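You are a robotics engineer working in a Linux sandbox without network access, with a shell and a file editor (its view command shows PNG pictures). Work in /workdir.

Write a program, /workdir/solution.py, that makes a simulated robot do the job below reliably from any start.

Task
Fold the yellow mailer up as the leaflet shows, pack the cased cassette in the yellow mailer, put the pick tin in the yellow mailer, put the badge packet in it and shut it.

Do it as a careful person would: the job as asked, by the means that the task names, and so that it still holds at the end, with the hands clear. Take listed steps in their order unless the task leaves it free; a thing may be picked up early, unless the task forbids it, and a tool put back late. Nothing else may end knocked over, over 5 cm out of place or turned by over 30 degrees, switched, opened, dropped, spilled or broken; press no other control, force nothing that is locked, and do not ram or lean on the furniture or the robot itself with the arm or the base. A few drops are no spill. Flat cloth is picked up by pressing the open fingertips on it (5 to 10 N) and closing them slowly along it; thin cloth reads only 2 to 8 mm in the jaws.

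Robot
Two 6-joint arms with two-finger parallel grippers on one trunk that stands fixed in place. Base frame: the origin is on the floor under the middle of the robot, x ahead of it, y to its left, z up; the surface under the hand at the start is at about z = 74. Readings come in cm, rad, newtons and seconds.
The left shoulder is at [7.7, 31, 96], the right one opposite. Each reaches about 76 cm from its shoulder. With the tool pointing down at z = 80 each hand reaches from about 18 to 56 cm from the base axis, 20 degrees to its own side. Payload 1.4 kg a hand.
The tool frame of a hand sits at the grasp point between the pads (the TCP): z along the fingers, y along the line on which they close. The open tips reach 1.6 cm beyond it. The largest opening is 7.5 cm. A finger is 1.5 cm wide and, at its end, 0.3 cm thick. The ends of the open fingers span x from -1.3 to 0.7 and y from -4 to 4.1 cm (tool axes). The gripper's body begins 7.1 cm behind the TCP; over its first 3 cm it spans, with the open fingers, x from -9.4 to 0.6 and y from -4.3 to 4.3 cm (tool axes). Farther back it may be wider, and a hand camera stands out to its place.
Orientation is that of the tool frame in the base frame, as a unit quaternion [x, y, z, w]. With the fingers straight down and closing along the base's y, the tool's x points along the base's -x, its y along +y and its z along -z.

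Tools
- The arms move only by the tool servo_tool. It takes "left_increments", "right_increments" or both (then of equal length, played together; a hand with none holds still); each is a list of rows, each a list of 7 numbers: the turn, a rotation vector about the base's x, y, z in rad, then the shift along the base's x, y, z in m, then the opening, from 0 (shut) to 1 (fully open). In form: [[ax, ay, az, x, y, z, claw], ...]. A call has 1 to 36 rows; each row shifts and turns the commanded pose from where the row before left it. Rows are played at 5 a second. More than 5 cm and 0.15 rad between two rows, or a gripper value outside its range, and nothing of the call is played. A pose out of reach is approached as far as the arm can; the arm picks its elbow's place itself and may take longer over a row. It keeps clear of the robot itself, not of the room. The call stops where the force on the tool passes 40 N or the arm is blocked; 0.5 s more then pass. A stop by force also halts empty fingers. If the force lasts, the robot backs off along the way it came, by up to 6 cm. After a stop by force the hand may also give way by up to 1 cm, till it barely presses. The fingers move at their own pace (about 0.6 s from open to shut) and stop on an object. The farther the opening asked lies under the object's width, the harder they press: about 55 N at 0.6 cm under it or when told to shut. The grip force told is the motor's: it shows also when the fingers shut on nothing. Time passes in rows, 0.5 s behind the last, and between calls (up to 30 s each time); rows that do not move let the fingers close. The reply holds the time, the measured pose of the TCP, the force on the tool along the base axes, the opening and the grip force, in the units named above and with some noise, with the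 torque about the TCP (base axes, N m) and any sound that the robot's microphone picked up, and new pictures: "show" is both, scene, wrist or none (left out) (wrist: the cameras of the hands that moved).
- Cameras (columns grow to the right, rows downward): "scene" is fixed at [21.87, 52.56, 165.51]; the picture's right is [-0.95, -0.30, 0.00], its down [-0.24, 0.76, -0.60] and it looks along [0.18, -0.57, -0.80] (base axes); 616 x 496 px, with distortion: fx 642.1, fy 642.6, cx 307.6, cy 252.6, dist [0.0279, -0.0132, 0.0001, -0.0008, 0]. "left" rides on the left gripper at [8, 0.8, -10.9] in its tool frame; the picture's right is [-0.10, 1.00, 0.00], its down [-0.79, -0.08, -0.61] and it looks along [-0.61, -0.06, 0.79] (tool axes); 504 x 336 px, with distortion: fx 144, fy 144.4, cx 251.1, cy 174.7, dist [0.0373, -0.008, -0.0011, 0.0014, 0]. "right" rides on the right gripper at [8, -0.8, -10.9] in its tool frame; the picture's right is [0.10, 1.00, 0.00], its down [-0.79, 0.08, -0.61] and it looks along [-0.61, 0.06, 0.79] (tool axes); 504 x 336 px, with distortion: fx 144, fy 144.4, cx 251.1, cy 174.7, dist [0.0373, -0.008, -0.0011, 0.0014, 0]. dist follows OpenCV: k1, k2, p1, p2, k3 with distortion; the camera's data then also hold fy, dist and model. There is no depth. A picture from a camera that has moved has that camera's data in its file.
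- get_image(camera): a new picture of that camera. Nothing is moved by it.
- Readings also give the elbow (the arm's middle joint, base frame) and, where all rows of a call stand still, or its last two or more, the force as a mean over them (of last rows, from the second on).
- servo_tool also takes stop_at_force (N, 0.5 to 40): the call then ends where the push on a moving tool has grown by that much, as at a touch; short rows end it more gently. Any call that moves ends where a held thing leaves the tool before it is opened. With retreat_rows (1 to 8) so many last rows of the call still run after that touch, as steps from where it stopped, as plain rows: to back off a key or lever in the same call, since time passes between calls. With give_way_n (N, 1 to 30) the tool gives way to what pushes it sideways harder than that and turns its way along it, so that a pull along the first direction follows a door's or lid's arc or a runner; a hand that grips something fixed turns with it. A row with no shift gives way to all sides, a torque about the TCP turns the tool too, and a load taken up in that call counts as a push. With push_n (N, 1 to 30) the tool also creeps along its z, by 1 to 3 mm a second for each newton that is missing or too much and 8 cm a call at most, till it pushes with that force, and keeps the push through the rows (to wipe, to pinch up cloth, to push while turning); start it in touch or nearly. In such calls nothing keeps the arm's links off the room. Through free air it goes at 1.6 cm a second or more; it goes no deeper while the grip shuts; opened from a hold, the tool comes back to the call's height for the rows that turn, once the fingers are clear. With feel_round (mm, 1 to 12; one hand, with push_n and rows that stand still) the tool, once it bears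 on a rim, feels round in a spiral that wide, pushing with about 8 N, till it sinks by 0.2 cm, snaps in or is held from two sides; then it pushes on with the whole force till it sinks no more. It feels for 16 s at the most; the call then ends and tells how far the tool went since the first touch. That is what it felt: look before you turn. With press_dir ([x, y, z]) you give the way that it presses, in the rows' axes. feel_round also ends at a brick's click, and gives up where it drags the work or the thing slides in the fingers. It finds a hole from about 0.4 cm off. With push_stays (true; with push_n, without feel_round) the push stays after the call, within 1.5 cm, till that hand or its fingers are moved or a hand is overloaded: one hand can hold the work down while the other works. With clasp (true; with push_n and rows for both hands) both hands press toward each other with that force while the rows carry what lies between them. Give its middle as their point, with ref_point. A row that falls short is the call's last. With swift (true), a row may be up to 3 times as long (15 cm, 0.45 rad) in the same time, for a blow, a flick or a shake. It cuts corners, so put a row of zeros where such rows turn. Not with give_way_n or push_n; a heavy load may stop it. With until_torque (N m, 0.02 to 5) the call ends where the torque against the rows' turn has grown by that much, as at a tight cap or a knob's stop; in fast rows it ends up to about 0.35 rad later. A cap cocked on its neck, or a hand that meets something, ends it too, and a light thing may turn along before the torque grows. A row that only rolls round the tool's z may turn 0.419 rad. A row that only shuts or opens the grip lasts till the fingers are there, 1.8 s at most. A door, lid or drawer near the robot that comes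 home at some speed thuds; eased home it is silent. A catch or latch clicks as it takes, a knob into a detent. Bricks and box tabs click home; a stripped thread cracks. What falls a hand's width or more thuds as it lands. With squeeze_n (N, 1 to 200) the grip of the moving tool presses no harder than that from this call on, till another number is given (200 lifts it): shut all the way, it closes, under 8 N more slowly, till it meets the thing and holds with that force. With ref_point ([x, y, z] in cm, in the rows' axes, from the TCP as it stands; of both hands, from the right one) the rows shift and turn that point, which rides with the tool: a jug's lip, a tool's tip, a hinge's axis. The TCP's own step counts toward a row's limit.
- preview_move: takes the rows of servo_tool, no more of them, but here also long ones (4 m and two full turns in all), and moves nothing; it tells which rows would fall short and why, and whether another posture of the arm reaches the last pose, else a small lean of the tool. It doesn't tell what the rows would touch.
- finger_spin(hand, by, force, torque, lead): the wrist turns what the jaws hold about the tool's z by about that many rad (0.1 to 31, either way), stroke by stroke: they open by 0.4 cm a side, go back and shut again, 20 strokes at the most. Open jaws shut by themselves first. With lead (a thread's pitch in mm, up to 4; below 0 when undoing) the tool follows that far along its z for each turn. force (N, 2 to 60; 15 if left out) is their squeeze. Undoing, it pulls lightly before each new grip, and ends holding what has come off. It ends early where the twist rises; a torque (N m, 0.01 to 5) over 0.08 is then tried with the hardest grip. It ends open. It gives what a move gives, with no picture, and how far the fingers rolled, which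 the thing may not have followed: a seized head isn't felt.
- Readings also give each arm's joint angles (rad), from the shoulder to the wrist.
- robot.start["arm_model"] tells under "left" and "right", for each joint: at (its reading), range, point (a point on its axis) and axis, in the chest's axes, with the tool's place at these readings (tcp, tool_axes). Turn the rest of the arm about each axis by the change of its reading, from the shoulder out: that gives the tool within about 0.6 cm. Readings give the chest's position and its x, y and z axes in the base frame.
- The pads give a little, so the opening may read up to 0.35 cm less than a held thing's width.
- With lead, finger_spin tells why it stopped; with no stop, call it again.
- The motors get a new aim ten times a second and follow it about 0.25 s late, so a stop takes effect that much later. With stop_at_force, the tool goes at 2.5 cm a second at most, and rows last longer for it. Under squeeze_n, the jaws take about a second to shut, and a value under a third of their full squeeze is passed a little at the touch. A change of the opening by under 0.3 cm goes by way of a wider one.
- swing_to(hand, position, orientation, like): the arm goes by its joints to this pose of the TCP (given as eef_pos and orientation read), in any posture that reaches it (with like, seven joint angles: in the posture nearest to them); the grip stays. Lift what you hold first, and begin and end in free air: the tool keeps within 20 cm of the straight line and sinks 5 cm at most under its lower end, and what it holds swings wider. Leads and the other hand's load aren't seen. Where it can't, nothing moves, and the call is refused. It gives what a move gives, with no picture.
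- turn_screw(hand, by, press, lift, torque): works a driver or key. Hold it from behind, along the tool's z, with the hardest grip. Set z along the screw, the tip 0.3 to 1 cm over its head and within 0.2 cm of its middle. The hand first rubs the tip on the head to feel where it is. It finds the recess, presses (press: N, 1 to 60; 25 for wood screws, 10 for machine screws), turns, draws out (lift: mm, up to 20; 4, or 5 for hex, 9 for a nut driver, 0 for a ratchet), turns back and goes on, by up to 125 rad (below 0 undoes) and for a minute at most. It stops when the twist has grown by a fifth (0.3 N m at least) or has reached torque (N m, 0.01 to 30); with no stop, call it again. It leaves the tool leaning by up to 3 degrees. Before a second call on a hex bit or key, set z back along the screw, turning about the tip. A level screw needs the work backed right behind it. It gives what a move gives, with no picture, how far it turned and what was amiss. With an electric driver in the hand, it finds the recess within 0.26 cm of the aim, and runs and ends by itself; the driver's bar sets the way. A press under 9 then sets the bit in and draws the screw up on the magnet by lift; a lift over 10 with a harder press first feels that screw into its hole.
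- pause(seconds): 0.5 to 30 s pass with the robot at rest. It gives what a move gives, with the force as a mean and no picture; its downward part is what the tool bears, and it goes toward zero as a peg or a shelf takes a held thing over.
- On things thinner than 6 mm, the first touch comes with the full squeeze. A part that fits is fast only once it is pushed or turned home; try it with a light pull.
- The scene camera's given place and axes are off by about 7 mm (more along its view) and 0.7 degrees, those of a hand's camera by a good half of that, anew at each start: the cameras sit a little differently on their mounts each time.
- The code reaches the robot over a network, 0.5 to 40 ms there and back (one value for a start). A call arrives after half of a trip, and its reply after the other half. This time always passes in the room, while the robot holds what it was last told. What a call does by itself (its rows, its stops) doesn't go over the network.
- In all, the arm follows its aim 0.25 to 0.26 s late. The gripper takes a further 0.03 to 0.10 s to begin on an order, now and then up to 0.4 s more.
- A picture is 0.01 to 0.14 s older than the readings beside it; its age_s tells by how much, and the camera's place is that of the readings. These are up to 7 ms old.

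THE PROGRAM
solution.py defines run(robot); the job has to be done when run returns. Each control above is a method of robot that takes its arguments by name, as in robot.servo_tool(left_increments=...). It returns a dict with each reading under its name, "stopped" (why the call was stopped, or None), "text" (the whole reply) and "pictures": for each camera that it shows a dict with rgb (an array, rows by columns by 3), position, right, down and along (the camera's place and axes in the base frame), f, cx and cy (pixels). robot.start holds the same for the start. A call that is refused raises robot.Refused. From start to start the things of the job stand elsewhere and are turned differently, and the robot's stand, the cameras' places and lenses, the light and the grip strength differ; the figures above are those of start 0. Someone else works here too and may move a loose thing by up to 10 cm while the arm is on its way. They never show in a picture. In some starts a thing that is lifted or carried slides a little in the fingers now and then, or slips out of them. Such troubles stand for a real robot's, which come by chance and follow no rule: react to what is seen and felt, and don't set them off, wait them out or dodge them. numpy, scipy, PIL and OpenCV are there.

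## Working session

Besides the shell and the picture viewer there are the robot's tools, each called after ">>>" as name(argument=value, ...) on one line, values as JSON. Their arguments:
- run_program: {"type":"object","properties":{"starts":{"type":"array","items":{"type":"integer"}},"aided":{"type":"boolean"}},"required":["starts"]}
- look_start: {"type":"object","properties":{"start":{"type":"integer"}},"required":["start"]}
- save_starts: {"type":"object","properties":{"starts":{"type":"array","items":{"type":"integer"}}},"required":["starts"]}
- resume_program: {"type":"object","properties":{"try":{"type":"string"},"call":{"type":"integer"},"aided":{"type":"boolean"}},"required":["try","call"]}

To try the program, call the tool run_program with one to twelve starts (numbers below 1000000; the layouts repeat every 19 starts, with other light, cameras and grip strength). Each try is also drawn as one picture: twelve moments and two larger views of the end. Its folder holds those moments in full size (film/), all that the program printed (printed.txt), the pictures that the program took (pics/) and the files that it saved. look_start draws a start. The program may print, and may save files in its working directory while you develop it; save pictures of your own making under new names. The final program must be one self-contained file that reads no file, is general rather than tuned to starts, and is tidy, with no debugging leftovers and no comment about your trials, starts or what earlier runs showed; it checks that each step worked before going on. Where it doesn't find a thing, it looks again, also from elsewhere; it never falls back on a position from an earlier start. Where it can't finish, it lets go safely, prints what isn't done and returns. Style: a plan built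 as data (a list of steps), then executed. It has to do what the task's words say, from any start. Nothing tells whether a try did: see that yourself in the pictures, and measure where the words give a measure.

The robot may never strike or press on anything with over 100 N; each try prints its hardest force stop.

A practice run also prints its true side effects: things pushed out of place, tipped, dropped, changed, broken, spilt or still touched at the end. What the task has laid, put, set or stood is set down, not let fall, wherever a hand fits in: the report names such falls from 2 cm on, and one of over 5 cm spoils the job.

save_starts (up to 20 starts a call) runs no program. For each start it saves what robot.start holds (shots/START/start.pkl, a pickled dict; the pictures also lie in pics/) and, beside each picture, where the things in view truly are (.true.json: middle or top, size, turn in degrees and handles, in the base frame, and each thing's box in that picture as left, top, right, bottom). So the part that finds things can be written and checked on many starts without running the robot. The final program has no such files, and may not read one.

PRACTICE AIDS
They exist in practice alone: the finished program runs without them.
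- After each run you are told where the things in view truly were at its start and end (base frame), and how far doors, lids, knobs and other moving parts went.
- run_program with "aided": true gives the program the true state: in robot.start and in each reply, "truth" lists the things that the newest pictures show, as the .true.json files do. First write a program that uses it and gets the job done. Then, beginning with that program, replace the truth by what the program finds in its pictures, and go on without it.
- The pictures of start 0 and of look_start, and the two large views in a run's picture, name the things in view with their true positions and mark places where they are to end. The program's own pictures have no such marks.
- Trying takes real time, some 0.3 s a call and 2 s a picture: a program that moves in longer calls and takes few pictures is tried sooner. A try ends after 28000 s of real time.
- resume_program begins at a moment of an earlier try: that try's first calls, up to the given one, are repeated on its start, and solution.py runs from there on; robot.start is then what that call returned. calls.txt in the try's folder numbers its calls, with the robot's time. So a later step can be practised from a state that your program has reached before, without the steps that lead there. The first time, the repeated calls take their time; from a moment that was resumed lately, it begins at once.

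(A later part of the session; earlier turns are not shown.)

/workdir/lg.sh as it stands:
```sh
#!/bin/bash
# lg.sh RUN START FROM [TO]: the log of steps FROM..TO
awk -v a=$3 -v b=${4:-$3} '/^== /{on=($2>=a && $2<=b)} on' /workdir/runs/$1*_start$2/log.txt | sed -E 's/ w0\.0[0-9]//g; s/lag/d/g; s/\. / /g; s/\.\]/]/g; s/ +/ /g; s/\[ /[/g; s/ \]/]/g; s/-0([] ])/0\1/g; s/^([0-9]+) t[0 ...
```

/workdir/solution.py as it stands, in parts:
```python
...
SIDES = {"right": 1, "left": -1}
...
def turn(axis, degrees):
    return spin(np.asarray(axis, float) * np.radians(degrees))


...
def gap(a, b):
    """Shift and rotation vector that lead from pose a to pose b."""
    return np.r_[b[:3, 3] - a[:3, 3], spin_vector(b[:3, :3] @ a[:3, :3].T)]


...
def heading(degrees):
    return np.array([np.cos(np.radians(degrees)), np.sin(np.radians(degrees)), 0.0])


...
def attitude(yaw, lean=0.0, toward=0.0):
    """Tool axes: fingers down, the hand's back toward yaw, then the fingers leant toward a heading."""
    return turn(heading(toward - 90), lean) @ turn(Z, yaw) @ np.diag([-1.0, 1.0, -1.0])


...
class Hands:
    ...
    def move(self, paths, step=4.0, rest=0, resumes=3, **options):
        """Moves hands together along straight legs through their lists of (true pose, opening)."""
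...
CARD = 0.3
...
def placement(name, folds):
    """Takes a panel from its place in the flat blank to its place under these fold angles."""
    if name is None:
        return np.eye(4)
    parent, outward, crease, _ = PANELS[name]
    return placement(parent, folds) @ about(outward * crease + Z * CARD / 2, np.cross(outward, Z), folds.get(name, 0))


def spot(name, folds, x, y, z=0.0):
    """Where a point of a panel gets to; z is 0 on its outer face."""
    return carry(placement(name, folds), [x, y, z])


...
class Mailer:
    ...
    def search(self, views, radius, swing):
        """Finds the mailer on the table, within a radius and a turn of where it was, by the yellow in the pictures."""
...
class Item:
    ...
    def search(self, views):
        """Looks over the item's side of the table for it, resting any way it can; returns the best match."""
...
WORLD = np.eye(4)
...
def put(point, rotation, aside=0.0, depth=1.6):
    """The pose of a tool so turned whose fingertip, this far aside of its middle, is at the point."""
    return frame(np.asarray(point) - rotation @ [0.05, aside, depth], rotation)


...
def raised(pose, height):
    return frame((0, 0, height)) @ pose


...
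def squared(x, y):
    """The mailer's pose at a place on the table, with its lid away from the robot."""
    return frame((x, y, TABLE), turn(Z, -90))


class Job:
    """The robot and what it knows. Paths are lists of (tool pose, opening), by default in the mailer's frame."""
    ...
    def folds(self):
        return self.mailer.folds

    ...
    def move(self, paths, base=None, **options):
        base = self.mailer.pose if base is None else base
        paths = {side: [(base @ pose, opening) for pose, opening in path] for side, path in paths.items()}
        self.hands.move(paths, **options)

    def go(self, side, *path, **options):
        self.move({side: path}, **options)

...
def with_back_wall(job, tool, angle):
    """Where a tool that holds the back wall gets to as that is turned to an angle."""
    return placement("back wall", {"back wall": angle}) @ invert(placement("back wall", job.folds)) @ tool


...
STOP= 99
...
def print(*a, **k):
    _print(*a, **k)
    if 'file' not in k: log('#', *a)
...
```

```bash
cd /workdir; cat > w.sh <<'E'
#!/bin/bash
# w.sh RUN START FROM TO N: log without item noise
./lg.sh $1 $2 $3 $4 | sed -E 's/ (cassette|tin|packet)\[[^]]*\]//g; s/ STOP stopped in row/ STOP/; s/\(the readings are.*//' | cut -c1-${6:-250} | head -${5:-60}
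E
chmod +x w.sh; for s in 78 90 92; do ./w.sh 077 $s 22 22 15 | grep -v "^== " ; echo; done
```

```text
 LOOK43 pics..180 ok 0.88/1005 0.4s M[40.9 -1.1 73.7 -90.3] err[0.2 -0.4 -0.3] 
495 1904 R[16 6.7 18] d[0.2 -0.1 -0.2] F[0 -1 -1] w5.01 L[-16 6.5 17.9] d[-0.2 0.1 -0.1] F[1 -2 0] w5.05
 LOOK44 pics..183 ok 0.87/802 0.4s M[40.8 -1.3 73.9 -90.3] err[0.1 -0.6 -0.3] 
499 1906 R[12.7 7.5 14.6] d[-0.1 0 -0.2] F[0 -1 2] w5.01 L[-12.6 7.3 14.5] d[0 0.2 -0.1] F[-1 -4 1] w5.05
500 1907 R[12.5 7.1 14.8] d[0.1 -0.3 -0.3] F[1 -2 0] w0.21 L[-12.6 6.9 14.7] d[0 -0.1 -0.2] F[-1 -1 0] w0.23 | rlw=8 llw=8
501 1910 R[8.3 3.6 15.3] d[-0.3 -0.6 -0.4] F[6 0 -1] w0.23 L[-7.6 2.8 15.3] d[-0.3 0.1 -0.4] F[-5 -3 0] w0.23 | rlw=95 llw=87 M[40.9 -1.5 74.2 -87 0]
 LOOK45 pics..186 ok 0.76/822 1.4s M[41 -1.9 74 -87.8] err[0.1 -0.4 -0.8] lid=-2(-1) rlw=94(95) llw=88(87)
505 1914 R[7.9 2.9 15.2] d[-0.4 -0.9 -0.6] F[6 4 -1] w0.21 L[-7.9 2.7 15.4] d[0.1 -0.1 -0.8] F[-6 -5 2] w0.22 !left hand out of reach, row 1 (row 1: the arm would meet the other arm; short by 0.6 cm an
# Trouble (fold the lid's wings in): the arms fell short with the left hand.
506 2035>2024 R[8.2 2.9 15.2] d[-0.3 0 0] F[1 0 0] w3.02 | rlw=83
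507 2035>2024 L[-8.2 2.9 15.1] d[0.2 -0.2 0.2] F[-1 -2 1] w3.00 | llw=74
508 2027>1038 R[21.7 -8.1 17.3] d[0.2 0 -0.4] F[-1 0 0] w3.99 L[-20.3 -6 16.3] d[0.2 -0.4 0.7] F[1 1 -2] w4.00 | rlw=52 llw=48
509 259>2133 R[21.9 -8 17] d[0 0 -0.1] F[-2 2 2] w3.99
510 259>2133 L[-20.1 -6.3 16.9] d[0 -0.1 0.1] F[-2 -3 -2] w4.00

 LOOK44 pics..176 ok 0.81/826 0.5s M[40.9 -1.3 73.7 -91] err[0.4 -0.1 0] 
471 1904 R[16 7.2 18.1] d[0.2 -0.4 -0.2] F[0 -3 -1] w5.02 L[-16.2 6.7 17.7] d[0 0.1 0.1] F[0 -1 0] w4.96
 LOOK45 pics..179 ok 0.81/592 0.4s M[40.8 -1.3 73.9 -90.8] err[0.3 -0.1 0.2] 
475 1906 R[12.8 7.8 14.6] d[-0.1 -0.2 -0.2] F[0 -4 0] w5.02 L[-12.8 7.4 14.4] d[0.2 0.2 0] F[-1 -7 0] w4.96
476 1907 R[12.6 7.4 14.7] d[0 -0.4 -0.2] F[0 -2 0] w0.24 L[-12.7 7 14.5] d[0.1 0 0] F[-1 -2 0] w0.20 | rlw=9 llw=8 M[41 -1.3 74.2 -90 0]
477 1910 R[7.4 3.3 15.3] d[0.4 -0.1 -0.5] F[4 -4 2] w0.27 L[-8.6 3.8 15.1] d[0.7 -0.6 -0.1] F[-3 3 1] w0.20 | rlw=85 llw=96 M[41.1 0.1 74.3 -94 1]
 LOOK46 pics..182 ok 0.72/716 1.1s M[41.3 -0.2 74.1 -94.3] err[0.2 -0.3 -0.3] lid=-2(-1) rlw=85(85) llw=96(96)
481 1914 R[8.3 2.9 15.3] d[-0.4 -0.6 -0.9] F[8 -7 1] w0.27 L[-7.7 2.6 15] d[0.5 -1.1 -0.6] F[0 7 1] w0.20 !right hand out of reach, row 1 (row 1: the arm would meet the other arm; short by 0.5 cm a
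# Trouble (fold the lid's wings in): the arms fell short with the right hand.
482 2035>2024 R[8.9 3.3 15.2] d[-0.5 -0.3 0.1] F[3 -2 1] w3.08 | rlw=71 tuck=43 M[41.4 0.1 74.1 -91 0]
483 2035>2024 L[-8 2.4 14.9] d[0.3 0 -0.1] F[-1 -2 -1] w3.00 | llw=81
484 2027>1038 R[25.1 -5 15.9] d[-0.5 -0.6 0.8] F[-1 2 0] w4.27 L[-17.2 -8.3 17] d[-0.2 -0.6 -0.1] F[1 2 -1] w3.96 | rlw=46 llw=53
485 259>2133 R[24.5 -5.6 16.4] d[-0.1 -0.1 0.3] F[0 0 -1] w3.97
486 259>2133 L[-17.4 -8.8 16.9] d[0 0 0] F[2 3 2] w3.96

 LOOK48 pics..177 ok 0.78/839 0.4s M[40.7 -1.4 73.6 -91.2] err[-0.3 -0.2 0.8] 
473 1904 R[16.1 6.9 17.9] d[0.1 -0.1 -0.1] F[-1 -3 -1] w5.01 L[-16.1 6.8 18] d[-0.1 0 -0.2] F[1 -2 -1] w4.98
 LOOK49 pics..180 ok 0.86/705 0.3s M[40.5 -1.4 73.8 -91] err[-0.5 -0.2 1] 
477 1906 R[12.7 7.7 14.4] d[-0.1 -0.2 0] F[0 -8 -1] w5.01 L[-12.6 7.6 14.6] d[0 0 -0.2] F[-1 -7 0] w4.98
478 1907 R[12.4 7.2 14.5] d[0.2 -0.3 0] F[0 -2 0] w0.21 L[-12.5 7.1 14.5] d[-0.1 -0.1 -0.1] F[0 -1 0] w0.21 | llw=8 rlw=8
479 1910 R[8.1 3.6 15.1] d[-0.2 -0.5 -0.2] F[8 -2 0] w0.31 L[-8.2 3.4 15.1] d[0.3 -0.3 -0.2] F[-8 -1 0] w0.26 | llw=88 rlw=89
 LOOK50 pics..183 ok 0.73/761 1.1s M[40.4 -1.4 73.9 -90.7] err[-0.6 -0.3 0.3] lid=-4(-3) rlw=89(89) llw=89(88)
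483 1914 R[8 3.1 15.1] d[-0.6 -0.8 -0.6] F[0 0 0] w0.22 L[-8.1 3.1 15.2] d[0.8 -0.7 -0.7] F[-1 -1 0] w0.20 | tuck=42 !left hand out of reach, row 1 (row 1: the arm would meet the other arm; short by 0.6 cm an !right hand out of reach, row 1 (row 1: t
484 259>2133 R[8 3.1 15.1] d[0 0 0] F[0 0 0] w0.22
485 259>2133 L[-8.1 3.1 15.2] d[0 0 0] F[0 0 0] w0.19
# Trouble (fold the lid's wings in): the arms stopped in row 1 (left hand): the arm was blocked (arm near the other arm); the commanded pose is now the measured one.
486 2035>2024 R[8.1 3.1 15.1] d[0 0 0] F[-1 0 0] w3.03 | rlw=78
487 2035>2024 L[-8.3 3 15.1] d[0.1 0 0] F[-1 0 0] w3.01 | llw=78
488 2027>1038 R[22.8 -6.2 16.8] d[0 -0.1 0.1] F[-1 1 0] w3.97 L[-19.1 -6.8 16.8] d[-0.1 0 0.3] F[0 -1 0] w3.94 | llw=51 rlw=50
```

```bash
cd /workdir; cat > dev/x_prev.py <<'E'
def run(robot):
    job = Job(robot); H = job.hands; M = squared(41.5, -1)
    start = {"back wall": 85}
    def hand(side, wing, lid, slant, d, s):
        sign, name = SIDES[side], f"{side} lid wing"
        fingers = -heading(90 - sign * slant)
        axes = np.c_[np.cross(sign * Z, fingers), sign * Z, fingers]
        f = {**start, "lid": lid, name: wing}
        return M @ put(spot(name, f, sign * (8.18 + d), 13.2 + s, CARD / 2), placement(name, f)[:3, :3] @ axes)
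    job.move({side: [(hand(side, 60, 0, 48, 4.5, 7), 0)] for side in SIDES}, WORLD)
    first = True
    for R, L in [((48,4.5,7),(48,4.5,7)), ((48,4.5,7),(60,4.5,7)), ((48,4.5,7),(70,4.5,7)), ((48,4.5,7),(80,4.5,7)), ((60,4.5,7),(48,4.5,7)), ((70,4.5,7),(48,4.5,7)),
                 ((48,4.5,8),(60,4.5,6)), ((48,4.5,8),(70,4.5,6)), ((48,4.5,7),(48,2,7)), ((55,2.5,7.5),(55,5.2,6.5)), ((60,4.5,7),(60,4.5,7)), ((40,4.5,7),(60,4.5,6))]:
        out = []
        for lid in (0, 35):
            wings = [70, *range(84, 116, 2)]
            inc = {}
            for side, p in (("right", R), ("left", L)):
                poses = [H.command[side]] + [hand(side, w, lid, *p) for w in wings]
                inc[side + "_increments"] = [[*map(float, np.r_[gap(a, b)[3:], gap(a, b)[:3] / 100, 0])] for a, b in zip(poses, poses[1:])]
            t = robot.preview_move(**inc)["text"]
            if first: print(t[:900]); first = False
            m = re.search(r"row (\d+): ([^;]*)", t)
            out.append((wings[int(m[1]) - 1], m[2][:34]) if m else t[:200])
        print(R, L, out)
E
cat dev/[a-i]_*.py dev/x_prev.py > solution.py
```

```text
(no output)
```

>>> run_program(starts=[0], aided=true)

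```text
start 0: the program ran to its end; ended at 5 s after 25 calls; force stops 0; side effects: none; picture: runs/078_start0/film.png
truly, at the start (base frame, cm): yellow mailer middle [33.8, -5.7, 74.1], turned -123.0 degrees; cased cassette middle [44.9, -38.7, 77.4], turned -26.0 degrees; yellow mailer inside top [34.1, -5.9, 74.3], turned -123.0 degrees; pick tin middle [66.3, 20.4, 74.8], turned -179.0 degrees; badge packet middle [56.6, 25.4, 74.8], turned 176.0 degrees; yellow mailer right outer wall middle [26.8, -16.7, 74.1], turned to -0.0 degrees (shut 90.0, open 0.0); yellow mailer right wall top middle [24.6, -20.0, 74.1], turned to 0.0 degrees (shut 90.0, open 0.0); yellow mailer right back ear middle [35.4, -20.6, 74.1], turned to 0.0 degrees (shut 90.0, open 0.0); yellow mailer right front ear middle [19.6, -10.5, 74.1], turned to -0.0 degrees (shut 90.0, open 0.0); yellow mailer right inner wall middle [22.5, -23.3, 74.1], turned to 0.0 degrees (shut 90.0, open 0.0); yellow plug middle [27.4, 41.8, 74.6], turned 0.0 degrees; red plug middle [24.4, 42.1, 74.6], turned 0.0 degrees; yellow mailer back wall middle [41.8, -10.9, 74.1], turned to -0.0 degrees (shut 90.0, open 0.0); blue plug middle [30.4, 37.7, 74.6], turned 0.0 degrees; yellow mailer front wall middle [25.8, -0.6, 74.1], turned to -0.0 degrees (shut 90.0, open 0.0); purple plug middle [33.4, 36.1, 74.6], turned 0.0 degrees
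truly, at the end (base frame, cm): yellow mailer middle [33.8, -5.7, 74.1], turned -123.0 degrees; cased cassette middle [44.9, -38.7, 77.4], turned -26.0 degrees; yellow mailer inside top [34.1, -5.9, 74.3], turned -123.0 degrees; pick tin middle [66.3, 20.4, 74.8], turned -179.0 degrees; badge packet middle [56.6, 25.4, 74.8], turned 176.0 degrees; yellow mailer back wall middle [41.8, -10.9, 74.1], turned to -0.0 degrees (shut 90.0, open 0.0); yellow mailer left wall top middle [42.9, 8.6, 74.1], turned to 0.0 degrees (shut 90.0, open 0.0); yellow mailer left inner wall middle [45.1, 11.9, 74.1], turned to 0.0 degrees (shut 90.0, open 0.0); yellow mailer left outer wall middle [40.8, 5.2, 74.1], turned to -0.0 degrees (shut 90.0, open 0.0); yellow mailer lid middle [49.7, -16.0, 74.1], turned to -0.0 degrees (shut 90.0, open 0.0); yellow mailer left front ear middle [32.1, 9.1, 74.1], turned to -0.0 degrees (shut 90.0, open 0.0); yellow mailer right back ear middle [35.4, -20.6, 74.1], turned to 0.0 degrees (shut 90.0, open 0.0); yellow mailer left back ear middle [48.0, -1.0, 74.1], turned to 0.0 degrees (shut 90.0, open 0.0); yellow mailer right lid wing middle [43.8, -25.1, 74.1], turned to 0.0 degrees (shut 90.0, open 0.0); yellow mailer left lid wing middle [55.6, -6.8, 74.1], turned to 0.0 degrees (shut 90.0, open 0.0); yellow mailer tuck flap middle [57.3, -20.8, 74.1], turned to 0.0 degrees (shut 90.0, open 0.0)
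truly, parts that move: yellow mailer right outer wall turns from 90 (shut) to 0 (open) degrees: -0 at the start, -0 to -0 on the way, -0 at the end; yellow mailer right wall top turns from 90 (shut) to 0 (open) degrees: 0 at the start, 0 to 0 on the way, 0 at the end; yellow mailer right back ear turns from 90 (shut) to 0 (open) degrees: 0 at the start, 0 to 0 on the way, 0 at the end; yellow mailer right front ear turns from 90 (shut) to 0 (open) degrees: -0 at the start, -0 to -0 on the way, -0 at the end; yellow mailer right inner wall turns from 90 (shut) to 0 (open) degrees: 0 at the start, 0 to 0 on the way, 0 at the end; yellow mailer back wall turns from 90 (shut) to 0 (open) degrees: -0 at the start, -0 to -0 on the way, -0 at the end; yellow mailer front wall turns from 90 (shut) to 0 (open) degrees: -0 at the start, -0 to -0 on the way, -0 at the end; yellow mailer left wall top turns from 90 (shut) to 0 (open) degrees: 0 at the start, 0 to 0 on the way, 0 at the end
every row is in reach
(48, 4.5, 7) (48, 4.5, 7) ['every row is in reach', (102, 'the arm would meet the other arm')]
(48, 4.5, 7) (60, 4.5, 7) ['every row is in reach', (70, 'joint 4 at its end (1 is at the sh')]
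(48, 4.5, 7) (70, 4.5, 7) ['every row is in reach', (70, 'joint 4 at its end (1 is at the sh')]
(48, 4.5, 7) (80, 4.5, 7) ['every row is in reach', (70, 'joint 4 at its end (1 is at the sh')]
(60, 4.5, 7) (48, 4.5, 7) [(100, 'the arm would meet the other arm'), (70, 'joint 4 at its end (1 is at the sh')]
(70, 4.5, 7) (48, 4.5, 7) ['every row is in reach', (70, 'joint 4 at its end (1 is at the sh')]
(48, 4.5, 8) (60, 4.5, 6) ['every row is in reach', (70, 'joint 4 at its end (1 is at the sh')]
(48, 4.5, 8) (70, 4.5, 6) ['every row is in reach', (70, 'joint 4 at its end (1 is at the sh')]
(48, 4.5, 7) (48, 2, 7) ['every row is in reach', 'every row is in reach']
(55, 2.5, 7.5) (55, 5.2, 6.5) ['every row is in reach', (70, 'joint 4 at its end (1 is at the sh')]
(60, 4.5, 7) (60, 4.5, 7) ['every row is in reach', (70, 'joint 4 at its end (1 is at the sh')]
(40, 4.5, 7) (60, 4.5, 6) [(104, 'the arm would meet the other arm'), (70, 'joint 4 at its end (1 is at the sh')]
```

```bash
cd /workdir; python3 - <<'E'
s=open('dev/x_prev.py').read()
s=s[:s.index('    first = True')]+'''    for R, Ls in [((48,4.5,7), [(48,4.5,7),(48,2,7),(48,3,8.5),(48,3.5,4.5),(54,4.5,6),(40,4.5,6),(30,4.5,6)]), ((48,5.3,7.5), [(48,2,7),(48,2,4),(48,2,9)]), ((40,5.3,6), [(52,2.5,6),(52,2,9),(52,4,5)])]:
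      for lid in (0, 33):
        job.move({"left": [(hand("left", 60, lid, 48, 4.5, 7), 0)], "right": [(hand("right", 70, lid, *R), 0)]}, WORLD)
        job.go("right", (hand("right", 92, lid, *R), 0), base=WORLD)
        out = []
        for L in Ls:
            wings = [70, *range(84, 126, 2)]
            poses = [H.command["left"]] + [hand("left", w, lid, *L) for w in wings]
            t = robot.preview_move(left_increments=[[*map(float, np.r_[gap(a, b)[3:], gap(a, b)[:3] / 100, 0])] for a, b in zip(poses, poses[1:])])["text"]
            m = re.search(r"row (\\d+): ([^;]*)", t)
            out.append(f"{L}:{wings[int(m[1]) - 1]} {m[2][:9]}" if m else f"{L}:ok")
        print(R, lid, *out)
'''
open('dev/x_prev.py','w').write(s)
E
cat dev/[a-i]_*.py dev/x_prev.py > solution.py
```

```text
(no output)
```

>>> run_program(starts=[0])

```text
start 0: the program ran to its end; ended at 21 s after 39 calls; force stops 0; side effects: none; picture: runs/079_start0/film.png
truly, at the start (base frame, cm): yellow mailer middle [33.8, -5.7, 74.1], turned -123.0 degrees; cased cassette middle [44.9, -38.7, 77.4], turned -26.0 degrees; yellow mailer inside top [34.1, -5.9, 74.3], turned -123.0 degrees; pick tin middle [66.3, 20.4, 74.8], turned -179.0 degrees; badge packet middle [56.6, 25.4, 74.8], turned 176.0 degrees; yellow mailer right outer wall middle [26.8, -16.7, 74.1], turned to -0.0 degrees (shut 90.0, open 0.0); yellow mailer right wall top middle [24.6, -20.0, 74.1], turned to 0.0 degrees (shut 90.0, open 0.0); yellow mailer right back ear middle [35.4, -20.6, 74.1], turned to 0.0 degrees (shut 90.0, open 0.0); yellow mailer right front ear middle [19.6, -10.5, 74.1], turned to -0.0 degrees (shut 90.0, open 0.0); yellow mailer right inner wall middle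 [22.5, -23.3, 74.1], turned to 0.0 degrees (shut 90.0, open 0.0); yellow plug middle [27.4, 41.8, 74.6], turned 0.0 degrees; red plug middle [24.4, 42.1, 74.6], turned 0.0 degrees; yellow mailer back wall middle [41.8, -10.9, 74.1], turned to -0.0 degrees (shut 90.0, open 0.0); blue plug middle [30.4, 37.7, 74.6], turned 0.0 degrees; yellow mailer front wall middle [25.8, -0.6, 74.1], turned to -0.0 degrees (shut 90.0, open 0.0); purple plug middle [33.4, 36.1, 74.6], turned 0.0 degrees
truly, at the end (base frame, cm): yellow mailer middle [33.8, -5.7, 74.1], turned -123.0 degrees; cased cassette middle [44.9, -38.7, 77.4], turned -26.0 degrees; yellow mailer inside top [34.1, -5.9, 74.3], turned -123.0 degrees; pick tin middle [66.3, 20.4, 74.8], turned -179.0 degrees; badge packet middle [56.6, 25.4, 74.8], turned 176.0 degrees; yellow mailer back wall middle [41.8, -10.9, 74.1], turned to -0.0 degrees (shut 90.0, open 0.0); yellow mailer left wall top middle [42.9, 8.6, 74.1], turned to 0.0 degrees (shut 90.0, open 0.0); yellow mailer left outer wall middle [40.8, 5.2, 74.1], turned to -0.0 degrees (shut 90.0, open 0.0); yellow mailer left inner wall middle [45.1, 11.9, 74.1], turned to 0.0 degrees (shut 90.0, open 0.0); yellow mailer left front ear middle [32.1, 9.1, 74.1], turned to -0.0 degrees (shut 90.0, open 0.0); yellow mailer right back ear middle [35.4, -20.6, 74.1], turned to 0.0 degrees (shut 90.0, open 0.0); yellow mailer left back ear middle [48.0, -1.0, 74.1], turned to 0.0 degrees (shut 90.0, open 0.0); yellow mailer lid middle [49.7, -16.0, 74.1], turned to -0.0 degrees (shut 90.0, open 0.0); yellow mailer right outer wall middle [26.8, -16.7, 74.1], turned to -0.0 degrees (shut 90.0, open 0.0); yellow mailer front wall middle [25.8, -0.6, 74.1], turned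 to -0.0 degrees (shut 90.0, open 0.0); yellow mailer right lid wing middle [43.8, -25.1, 74.1], turned to 0.0 degrees (shut 90.0, open 0.0)
truly, parts that move: yellow mailer right outer wall turns from 90 (shut) to 0 (open) degrees: -0 at the start, -0 to -0 on the way, -0 at the end; yellow mailer right wall top turns from 90 (shut) to 0 (open) degrees: 0 at the start, 0 to 0 on the way, 0 at the end; yellow mailer right back ear turns from 90 (shut) to 0 (open) degrees: 0 at the start, 0 to 0 on the way, 0 at the end; yellow mailer right front ear turns from 90 (shut) to 0 (open) degrees: -0 at the start, -0 to -0 on the way, -0 at the end; yellow mailer right inner wall turns from 90 (shut) to 0 (open) degrees: 0 at the start, 0 to 0 on the way, 0 at the end; yellow mailer back wall turns from 90 (shut) to 0 (open) degrees: -0 at the start, -0 to -0 on the way, -0 at the end; yellow mailer front wall turns from 90 (shut) to 0 (open) degrees: -0 at the start, -0 to -0 on the way, -0 at the end; yellow mailer left wall top turns from 90 (shut) to 0 (open) degrees: 0 at the start, 0 to 0 on the way, 0 at the end
(48, 4.5, 7) 0 (48, 4.5, 7):100 the arm w (48, 2, 7):106 the arm w (48, 3, 8.5):104 the arm w (48, 3.5, 4.5):104 the arm w (54, 4.5, 6):104 the arm w (40, 4.5, 6):104 the arm w (30, 4.5, 6):124 the arm w
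(48, 4.5, 7) 33 (48, 4.5, 7):108 the arm w (48, 2, 7):118 the arm w (48, 3, 8.5):112 the arm w (48, 3.5, 4.5):122 the arm w (54, 4.5, 6):112 the arm w (40, 4.5, 6):112 the arm w (30, 4.5, 6):ok
(48, 5.3, 7.5) 0 (48, 2, 7):108 the arm w (48, 2, 4):112 the arm w (48, 2, 9):110 the arm w
(48, 5.3, 7.5) 33 (48, 2, 7):ok (48, 2, 4):120 the arm w (48, 2, 9):118 the arm w
(40, 5.3, 6) 0 (52, 2.5, 6):104 the arm w (52, 2, 9):102 the arm w (52, 4, 5):106 the arm w
(40, 5.3, 6) 33 (52, 2.5, 6):110 the arm w (52, 2, 9):110 the arm w (52, 4, 5):110 the arm w
```

```bash
cd /workdir; ./w.sh 077 77 15 15 42 230 | tail -n +8; grep -h -o "out of reach.*" runs/077_start77/calls.txt | head -3
```

```text
283 1654>1489 R[9.1 8.2 5.3] d[0 -0.3 0] F[-1 -1 -1] w0.19
284 1655>944 L[-16.7 -1.7 7.4] d[0.1 -0.1 0.1] F[1 1 -4] w7.50
285 1773>1657 R[8.9 1.4 5.2] d[-0.3 -0.4 -0.3] F[0 1 2] w0.19 | rbe=87 bw=90 M[37.7 2.1 74.8 -94 6]
 LOOK30 pics..114 ok 0.75/463 0.6s M[37.7 2.3 74.4 -93.3] err[0 0.2 0.7] bw=90(90)
289 1719>1689 R[10.3 3 4.1] d[-0.3 -0.3 0.1] F[-1 1 0] w0.19 L[-26.2 0.6 9] d[-0.3 -0.1 0] F[2 -2 2] | row=8 M[37.3 2 75.8 -94 9]
290 1719>1690 L[-22.3 1 1.5] d[0.5 -0.5 -0.1] F[-2 1 -1]
291 1719>1691 R[10.1 3.1 4.3] d[-0.8 -0.3 0] F[-1 0 -2] w0.19 L[-19.7 0.7 4.9] d[0.3 -0.2 0.3] F[-1 0 -2] | row=1 low=23 lwt=9 liw=8 M[37.4 1.4 74.6 -94 4]
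292 1719>1692 L[-9.5 0.8 10.8] d[0.3 -0.2 0] F[-1 0 -1] | low=83 lwt=6 liw=5 lbe=89
 LOOK31 pics..117 ok 0.81/393 0.6s M[37.2 1.2 74.2 -92.5] err[-0.1 -0.2 0.5] lbe=82(89) low=84(83)
296 1774>1724 L[-8.5 1.1 8.3] d[-0.1 -0.6 -0.5] F[-1 4 -1] w6.18 | low=90 lwt=41 liw=14
297 1774>1725 L[-7.4 1.4 4.4] d[-0.9 -0.8 -1] F[0 0 2] w5.58 | lwt=100 liw=32
298 1779>1739 L[-7.5 1.4 4.4] d[-2.3 -0.8 -1.9] F[-2 -1 3] w5.30 !left hand out of reach, row 1 (row 1: the arm would meet the other arm; short by 0.4 cm an
# Trouble (roll the left wall in): the arms fell short with the left hand.
299 2035>2024 R[9 3.4 4.5] d[-0.1 -0.2 0] F[0 0 1] w3.01 | bw=86 M[36.9 1.4 74.2 -92 0]
300 2035>2026 R[9.2 0.3 6.7] d[-0.2 -0.3 0.1] F[-2 0 2] w3.01
301 2035>2024 L[-7.5 1.3 4.3] d[0 0 0] F[0 0 2] w6.30 | liw=28
302 2035>2026 L[-7.9 -1 7.2] d[0.8 0.2 0.6] F[-1 0 -1] w6.30 | lwt=83 liw=23 bw=82 M[35.3 2.3 74.1 -87 0]
303 2027>1038 R[20.4 -0.8 17] d[-0.2 -0.1 0.2] F[-1 0 1] w3.99 L[-22.7 -3.6 15.9] d[0.9 0.7 0.9] F[3 5 -1] w4.02 | low=50 lwt=57 liw=15
304 259>2133 R[20.2 -1 17] d[-0.1 0 0.1] F[1 1 -1] w3.99
305 259>2133 L[-22 -2.9 16.7] d[0.2 0.1 0.2] F[-1 -3 -2] w4.02
 LOOK32 pics..120 ok 0.81/857 4.5s M[35.2 2.1 73.8 -85.8] err[0 -0.1 1.2] bw=43(82) low=48(50) lwt=32(57) liw=41(15)
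# Not yet done: roll the left wall in.
309 1654>1486 R[9.6 7 12] d[-0.5 0.2 0.4] F[4 -10 -2] w3.00 | bw=43
 LOOK33 pics..123 ok 0.45/770 0.6s M[34.5 1.7 73.6 -86.2] err[-0.7 -0.5 0.8] lwt=33(57) liw=44(15)
313 1654>1488 R[9.1 7.4 5.6] d[-0.1 -0.2 -0.2] F[-1 1 1] w3.00
314 1654>1489 R[9 7.4 5.6] d[0 -0.1 -0.2] F[1 -2 0] w0.20 | rbe=90 M[35.3 1.6 74.2 -87 0]
315 1773>1657 R[8.9 4 5.1] d[0.2 0 -0.2] F[1 0 2] w0.20 | rbe=94 bw=89 M[36.2 1.8 74.8 -86 6]
 LOOK34 pics..126 ok 0.80/459 0.5s M[36 1.7 74.3 -85.4] err[-0.2 -0.1 0.6] bw=88(89) lwt=31(56) liw=44(15)
319 1774>1723 L[-21.4 0.6 13] d[-0.1 0 0] F[1 1 2] w6.38
320 1774>1724 L[-9.4 0.6 7.7] d[0.1 -0.1 0] F[-1 0 -2] w6.38 | low=72 lwt=68
321 1774>1725 L[-7.3 1 5.3] d[-0.8 -0.6 -2.2] F[0 0 2] w5.80 | low=86 lwt=84 liw=39 !left hand out of reach, row 8 (row 8: the arm would meet the other arm; short by 0.7 cm an
# Trouble (roll the left wall in): the arms fell short with the left hand.
322 2035>2024 R[8.7 2.9 4.1] d[0 -0.1 0] F[0 0 -1] w3.00 | liw=32 rbe=90 bw=84 M[35.8 1.9 74.1 -85 0]
323 2035>2026 R[8.7 2.9 4.1] d[-0.2 -2.8 2.9] F[0 0 -1] w3.00 !right hand out of reach, row 1 (row 1: the arm would meet the other arm; short by 1.3 cm a
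# Trouble while letting go: the arms fell short with the right hand.
```

```bash
cd /workdir; cat > dev/x_prev.py <<'E'
def run(robot):
    job = Job(robot); H = job.hands
    job.folds.update({"back wall": 42, "right back ear": 90})
    def ear(lean, along=10.9, out=12.5):
        return with_back_wall(job, put(spot("right back ear", job.folds, out, along, CARD / 2), attitude(90, lean, 90), depth=0.9), 93)
    def left(lean, fwd, y):
        x, _, z = np.array([9.5, 0, 7.6]) + turn(Y, lean) @ [-4.6, 0, -4.9]
        return put((-x, y, z), turn(Y, -lean) @ attitude(90, fwd, 90), -2.3)
    for x, mid, rl in [(36, -10, 0), (36, -4, 0), (36, 2, 0), (39, 2, 0), (39, 2, 8), (39, 2, -10), (39, -4, 0), (39, -4, 8)]:
        job.mailer.pose = raised(squared(x, mid), 2)
        try:
            job.move({"left": [(raised(left(15, 30, 0.5), 3), 4.6)], "right": [(ear(rl), 0)]})
        except Trouble as e:
            print(x, mid, rl, e); continue
        out = []
        for fwd, y in [(30, 0.5), (22, -1), (26, 0.5), (36, 1.5)]:
            leans = list(range(0, -40, -2))
            poses = [H.command["left"]] + [job.mailer.pose @ left(l, fwd, y) for l in leans]
            t = robot.preview_move(left_increments=[[*map(float, np.r_[gap(a, b)[3:], gap(a, b)[:3] / 100, 0.6])] for a, b in zip(poses, poses[1:])])["text"]
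            m = re.search(r"row (\d+): ([^;]*)", t)
            out.append(f"{fwd}:{leans[int(m[1]) - 1]} {m[2][:9]}" if m else f"{fwd}:ok")
        print(x, mid, rl, *out)
    print(t[:700])
E
cat dev/[a-i]_*.py dev/x_prev.py > solution.py
```

```text
(no output)
```

>>> run_program(starts=[0], aided=true)

```text
start 0: the program ran to its end; ended at 11 s after 40 calls; force stops 0; side effects: none; picture: runs/080_start0/film.png
truly, at the start (base frame, cm): yellow mailer middle [33.8, -5.7, 74.1], turned -123.0 degrees; cased cassette middle [44.9, -38.7, 77.4], turned -26.0 degrees; yellow mailer inside top [34.1, -5.9, 74.3], turned -123.0 degrees; pick tin middle [66.3, 20.4, 74.8], turned -179.0 degrees; badge packet middle [56.6, 25.4, 74.8], turned 176.0 degrees; yellow mailer right outer wall middle [26.8, -16.7, 74.1], turned to -0.0 degrees (shut 90.0, open 0.0); yellow mailer right wall top middle [24.6, -20.0, 74.1], turned to 0.0 degrees (shut 90.0, open 0.0); yellow mailer right back ear middle [35.4, -20.6, 74.1], turned to 0.0 degrees (shut 90.0, open 0.0); yellow mailer right front ear middle [19.6, -10.5, 74.1], turned to -0.0 degrees (shut 90.0, open 0.0); yellow mailer right inner wall middle [22.5, -23.3, 74.1], turned to 0.0 degrees (shut 90.0, open 0.0); yellow plug middle [27.4, 41.8, 74.6], turned 0.0 degrees; red plug middle [24.4, 42.1, 74.6], turned 0.0 degrees; yellow mailer back wall middle [41.8, -10.9, 74.1], turned to -0.0 degrees (shut 90.0, open 0.0); blue plug middle [30.4, 37.7, 74.6], turned 0.0 degrees; yellow mailer front wall middle [25.8, -0.6, 74.1], turned to -0.0 degrees (shut 90.0, open 0.0); purple plug middle [33.4, 36.1, 74.6], turned 0.0 degrees
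truly, at the end (base frame, cm): yellow mailer middle [33.8, -5.7, 74.1], turned -123.0 degrees; cased cassette middle [44.9, -38.7, 77.4], turned -26.0 degrees; yellow mailer inside top [34.1, -5.9, 74.3], turned -123.0 degrees; pick tin middle [66.3, 20.4, 74.8], turned -179.0 degrees; badge packet middle [56.6, 25.4, 74.8], turned 176.0 degrees; yellow mailer back wall middle [41.8, -10.9, 74.1], turned to -0.0 degrees (shut 90.0, open 0.0); yellow mailer left outer wall middle [40.8, 5.2, 74.1], turned to -0.0 degrees (shut 90.0, open 0.0); yellow mailer right back ear middle [35.4, -20.6, 74.1], turned to 0.0 degrees (shut 90.0, open 0.0); yellow mailer lid middle [49.7, -16.0, 74.1], turned to -0.0 degrees (shut 90.0, open 0.0); yellow mailer left wall top middle [42.9, 8.6, 74.1], turned to 0.0 degrees (shut 90.0, open 0.0); yellow mailer left front ear middle [32.1, 9.1, 74.1], turned to -0.0 degrees (shut 90.0, open 0.0); yellow mailer left back ear middle [48.0, -1.0, 74.1], turned to 0.0 degrees (shut 90.0, open 0.0); yellow mailer right lid wing middle [43.8, -25.1, 74.1], turned to 0.0 degrees (shut 90.0, open 0.0); yellow mailer left inner wall middle [45.1, 11.9, 74.1], turned to 0.0 degrees (shut 90.0, open 0.0); yellow mailer right outer wall middle [26.8, -16.7, 74.1], turned to -0.0 degrees (shut 90.0, open 0.0); yellow mailer front wall middle [25.8, -0.6, 74.1], turned to -0.0 degrees (shut 90.0, open 0.0)
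truly, parts that move: yellow mailer right outer wall turns from 90 (shut) to 0 (open) degrees: -0 at the start, -0 to -0 on the way, -0 at the end; yellow mailer right wall top turns from 90 (shut) to 0 (open) degrees: 0 at the start, 0 to 0 on the way, 0 at the end; yellow mailer right back ear turns from 90 (shut) to 0 (open) degrees: 0 at the start, 0 to 0 on the way, 0 at the end; yellow mailer right front ear turns from 90 (shut) to 0 (open) degrees: -0 at the start, -0 to -0 on the way, -0 at the end; yellow mailer right inner wall turns from 90 (shut) to 0 (open) degrees: 0 at the start, 0 to 0 on the way, 0 at the end; yellow mailer back wall turns from 90 (shut) to 0 (open) degrees: -0 at the start, -0 to -0 on the way, -0 at the end; yellow mailer front wall turns from 90 (shut) to 0 (open) degrees: -0 at the start, -0 to -0 on the way, -0 at the end; yellow mailer right lid wing turns from 90 (shut) to 0 (open) degrees: 0 at the start, 0 to 0 on the way, 0 at the end
36 -10 0 30:-18 the arm w 22:-20 the arm w 26:-20 the arm w 36:-18 the arm w
36 -4 0 30:-18 the arm w 22:-22 the arm w 26:-24 the arm w 36:-14 the arm w
36 2 0 30:-18 the arm w 22:-22 the arm w 26:-24 the arm w 36:-14 the arm w
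39 2 0 30:-22 the arm w 22:-24 the arm w 26:-26 the arm w 36:-18 the arm w
39 2 8 30:-28 the arm w 22:-28 the arm w 26:-28 the arm w 36:-30 the arm w
39 2 -10 30:-10 the arm w 22:-14 the arm w 26:-14 the arm w 36:-10 the arm w
39 -4 0 30:-22 the arm w 22:-24 the arm w 26:-24 the arm w 36:-20 the arm w
39 -4 8 30:-26 the arm w 22:-26 the arm w 26:-28 the arm w 36:-26 the arm w
left hand would fall short: row 14, 15, 16, 17, 18, 19, 20 (row 14: the arm would meet the other arm; short by 0.3 cm and 0.07 rad; no clear posture reaches the last pose from here; it does with the tool turned by [-0.209, 0.087, -0.122] rad about the base axes)
```

```bash
cd /workdir; ./lg.sh 077 80 3 | grep -vE "^[0-9]+ [0-9>]+ R" | cut -c1-190 | sed -n '4,34p'; ./lg.sh 077 80 20 | cut -c1-190 | head -14
```

```text
39 1305>984 L[-28.4 -9 7.6] d[0 -0.1 -0.1] F[-1 -1 0] w7.49
 FIT badge packet pics..22 0.87 [26.4 21 74.8 178] size[7 5 1.6] err[-1.6 0.5 0 1]
41 1378>1314 L[-28.1 -9.4 6.6] d[0.1 0 -0.1] F[1 -6 1] w7.49 packet[33.1 23.8 74.8 0 0]
42 1378>1315 L[-28.1 -9.2 0.7] d[0.1 -0.1 -0.2] F[0 -2 3] w7.49 packet[35.7 25.5 74.8 2 0]
43 1378>1316 L[-28 -9.3 0.5] d[0 -0.1 0] F[0 -1 0]
# Trouble (make room for folding): the left fingers read 0.0 cm.
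45 2035>2024 L[-28 -9.2 0.5] d[0 0 0] F[1 0 0] w3.00
46 2035>2026 L[-28.2 -8 4.1] d[-0.1 0.1 0.2] F[0 -1 -2] w3.00
49 259>2133 L[-23.8 -0.9 17] d[0 0.1 0.1] F[0 -1 0] w4.01
 LOOK1 pics..25 ok 0.90/389 0.4s M[29.3 -8.4 74 -102.8] err[-1.2 0.5 0.2] 
# Not yet done: make room for folding.
53 1305>984 L[-28 -9.3 7.7] d[0 -0.1 -0.2] F[0 0 0] w7.47
 FIT badge packet pics..26 0.00 [26.4 21 74.8 178] size[7 5 1.6] err[-9.3 -4.5 0 -4]
 SEARCH badge packet pics..28 0.76 [34.3 26.1 74.8 0.6] size[7 5 1.6] err[-1.4 0.6 0 -1.4]
57 1305>984 L[-34.6 -2.9 7.3] d[-0.1 0 0.1] F[0 1 -1] w7.47
 FIT badge packet pics..29 0.90 [34.3 26 74.8 3.5] size[7 5 1.6] err[-1.4 0.5 0 1.5]
59 1378>1314 L[-34.6 -2.7 6.7] d[-0.1 -0.1 -0.3] F[0 -1 1] w7.47
60 1378>1315 L[-34.7 -2.8 4.8] d[0 0.1 -4.3] F[3 -3 31] w7.44
61 1378>1316 L[-38.4 -4.2 5.7] d[3.5 1.4 -5] F[0 1 1] STOP stopped in row 2 (left hand): the force on the tool passed its lim
63 259>2133 L[-38.3 -3.7 5.5] d[0.1 0 0] F[1 -3 1]
# Trouble (make room for folding): the arms stopped in row 2 (left hand): the force on the tool passed its limit at 40 N (the readings are from after the stop); the commanded pose is now the
65 2035>2024 L[-38.3 -3.7 5.5] d[0 0 0] F[0 0 -1] w2.98
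66 2035>2026 L[-37.6 -3.7 9.2] d[0 0.1 0.3] F[0 1 -2] w2.98
69 259>2133 L[-23.8 -0.8 17.1] d[0 0 0] F[0 0 1] w4.00
 LOOK2 pics..32 ok 0.91/387 0.4s M[29.3 -8.4 74 -102.8] err[-1.2 0.5 0.2] 
# Not yet done: make room for folding.
73 1305>984 L[-21.1 14.7 7.9] d[-0.1 -0.1 -0.2] F[0 -2 0] w7.44
 FIT pick tin pics..33 0.90 [48.5 8.9 74.8 4.9] size[7.1 4.7 1.6] err[-1.2 0.5 0 0.9]
75 1378>1314 L[-21 14.9 7.2] d[-0.1 -0.1 -0.4] F[1 0 2] w7.44
76 1378>1315 L[-21.2 15.1 1.2] d[0 -0.2 -0.4] F[-1 -4 1] w7.44
77 1378>1316 L[-21.2 14.9 0.9] d[0 0 -0.1] F[1 0 0] w4.63 g24
== 20 pack the badge packet call 466 t 664
 SEARCH badge packet pics..166 0.85 [34.2 26.1 74.8 2.1] size[7 5 1.6] err[-1.5 0.6 0 0.1]
469 1305>984 L[-28.8 -6 7.5] d[-0.2 0 -0.1] F[0 -1 -1] w7.48
 FIT badge packet pics..167 0.92 [34.3 25.9 74.8 2.9] size[7 5 1.6] err[-1.4 0.4 0 0.9]
471 1409>1314 L[-28.5 -6 6.6] d[-0.2 0 -0.1] F[-1 0 2] w7.48
472 1409>1315 L[-28.8 -6.4 5.2] d[0 0.4 -4.8] F[1 -2 3] w7.48 STOP stopped in row 4 (left hand): the force on the tool passed its lim
473 259>2133 R[21 -5.4 17] d[0 0 0] F[0 -1 0] w3.97
474 259>2133 L[-28.7 -5.9 5.3] d[0 0 0] F[0 -1 0] w7.48
# Trouble (pack the badge packet): the arms stopped in row 4 (left hand): the force on the tool passed its limit at 51 N (the readings are from after the stop); the commanded pose is now the
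475 2035>2024 R[21 -5.4 17] d[0 0 0] F[0 0 0] w4.95
476 2035>2024 L[-28.7 -5.9 5.3] d[0 0 0] F[1 0 0] w7.48
477 2035>2026 L[-28.5 -7.5 8.9] d[0 0.2 0.2] F[-1 0 -2] w7.48
478 2027>1038 R[21.1 -5.4 17] d[0.1 -0.2 0.1] F[-1 1 0] w3.95 L[-21 -6.3 17] d[0.1 0 0] F[0 0 0] w3.99
479 259>2133 R[21.1 -5.4 17.1] d[0.1 -0.1 0] F[0 1 1] w3.95
```

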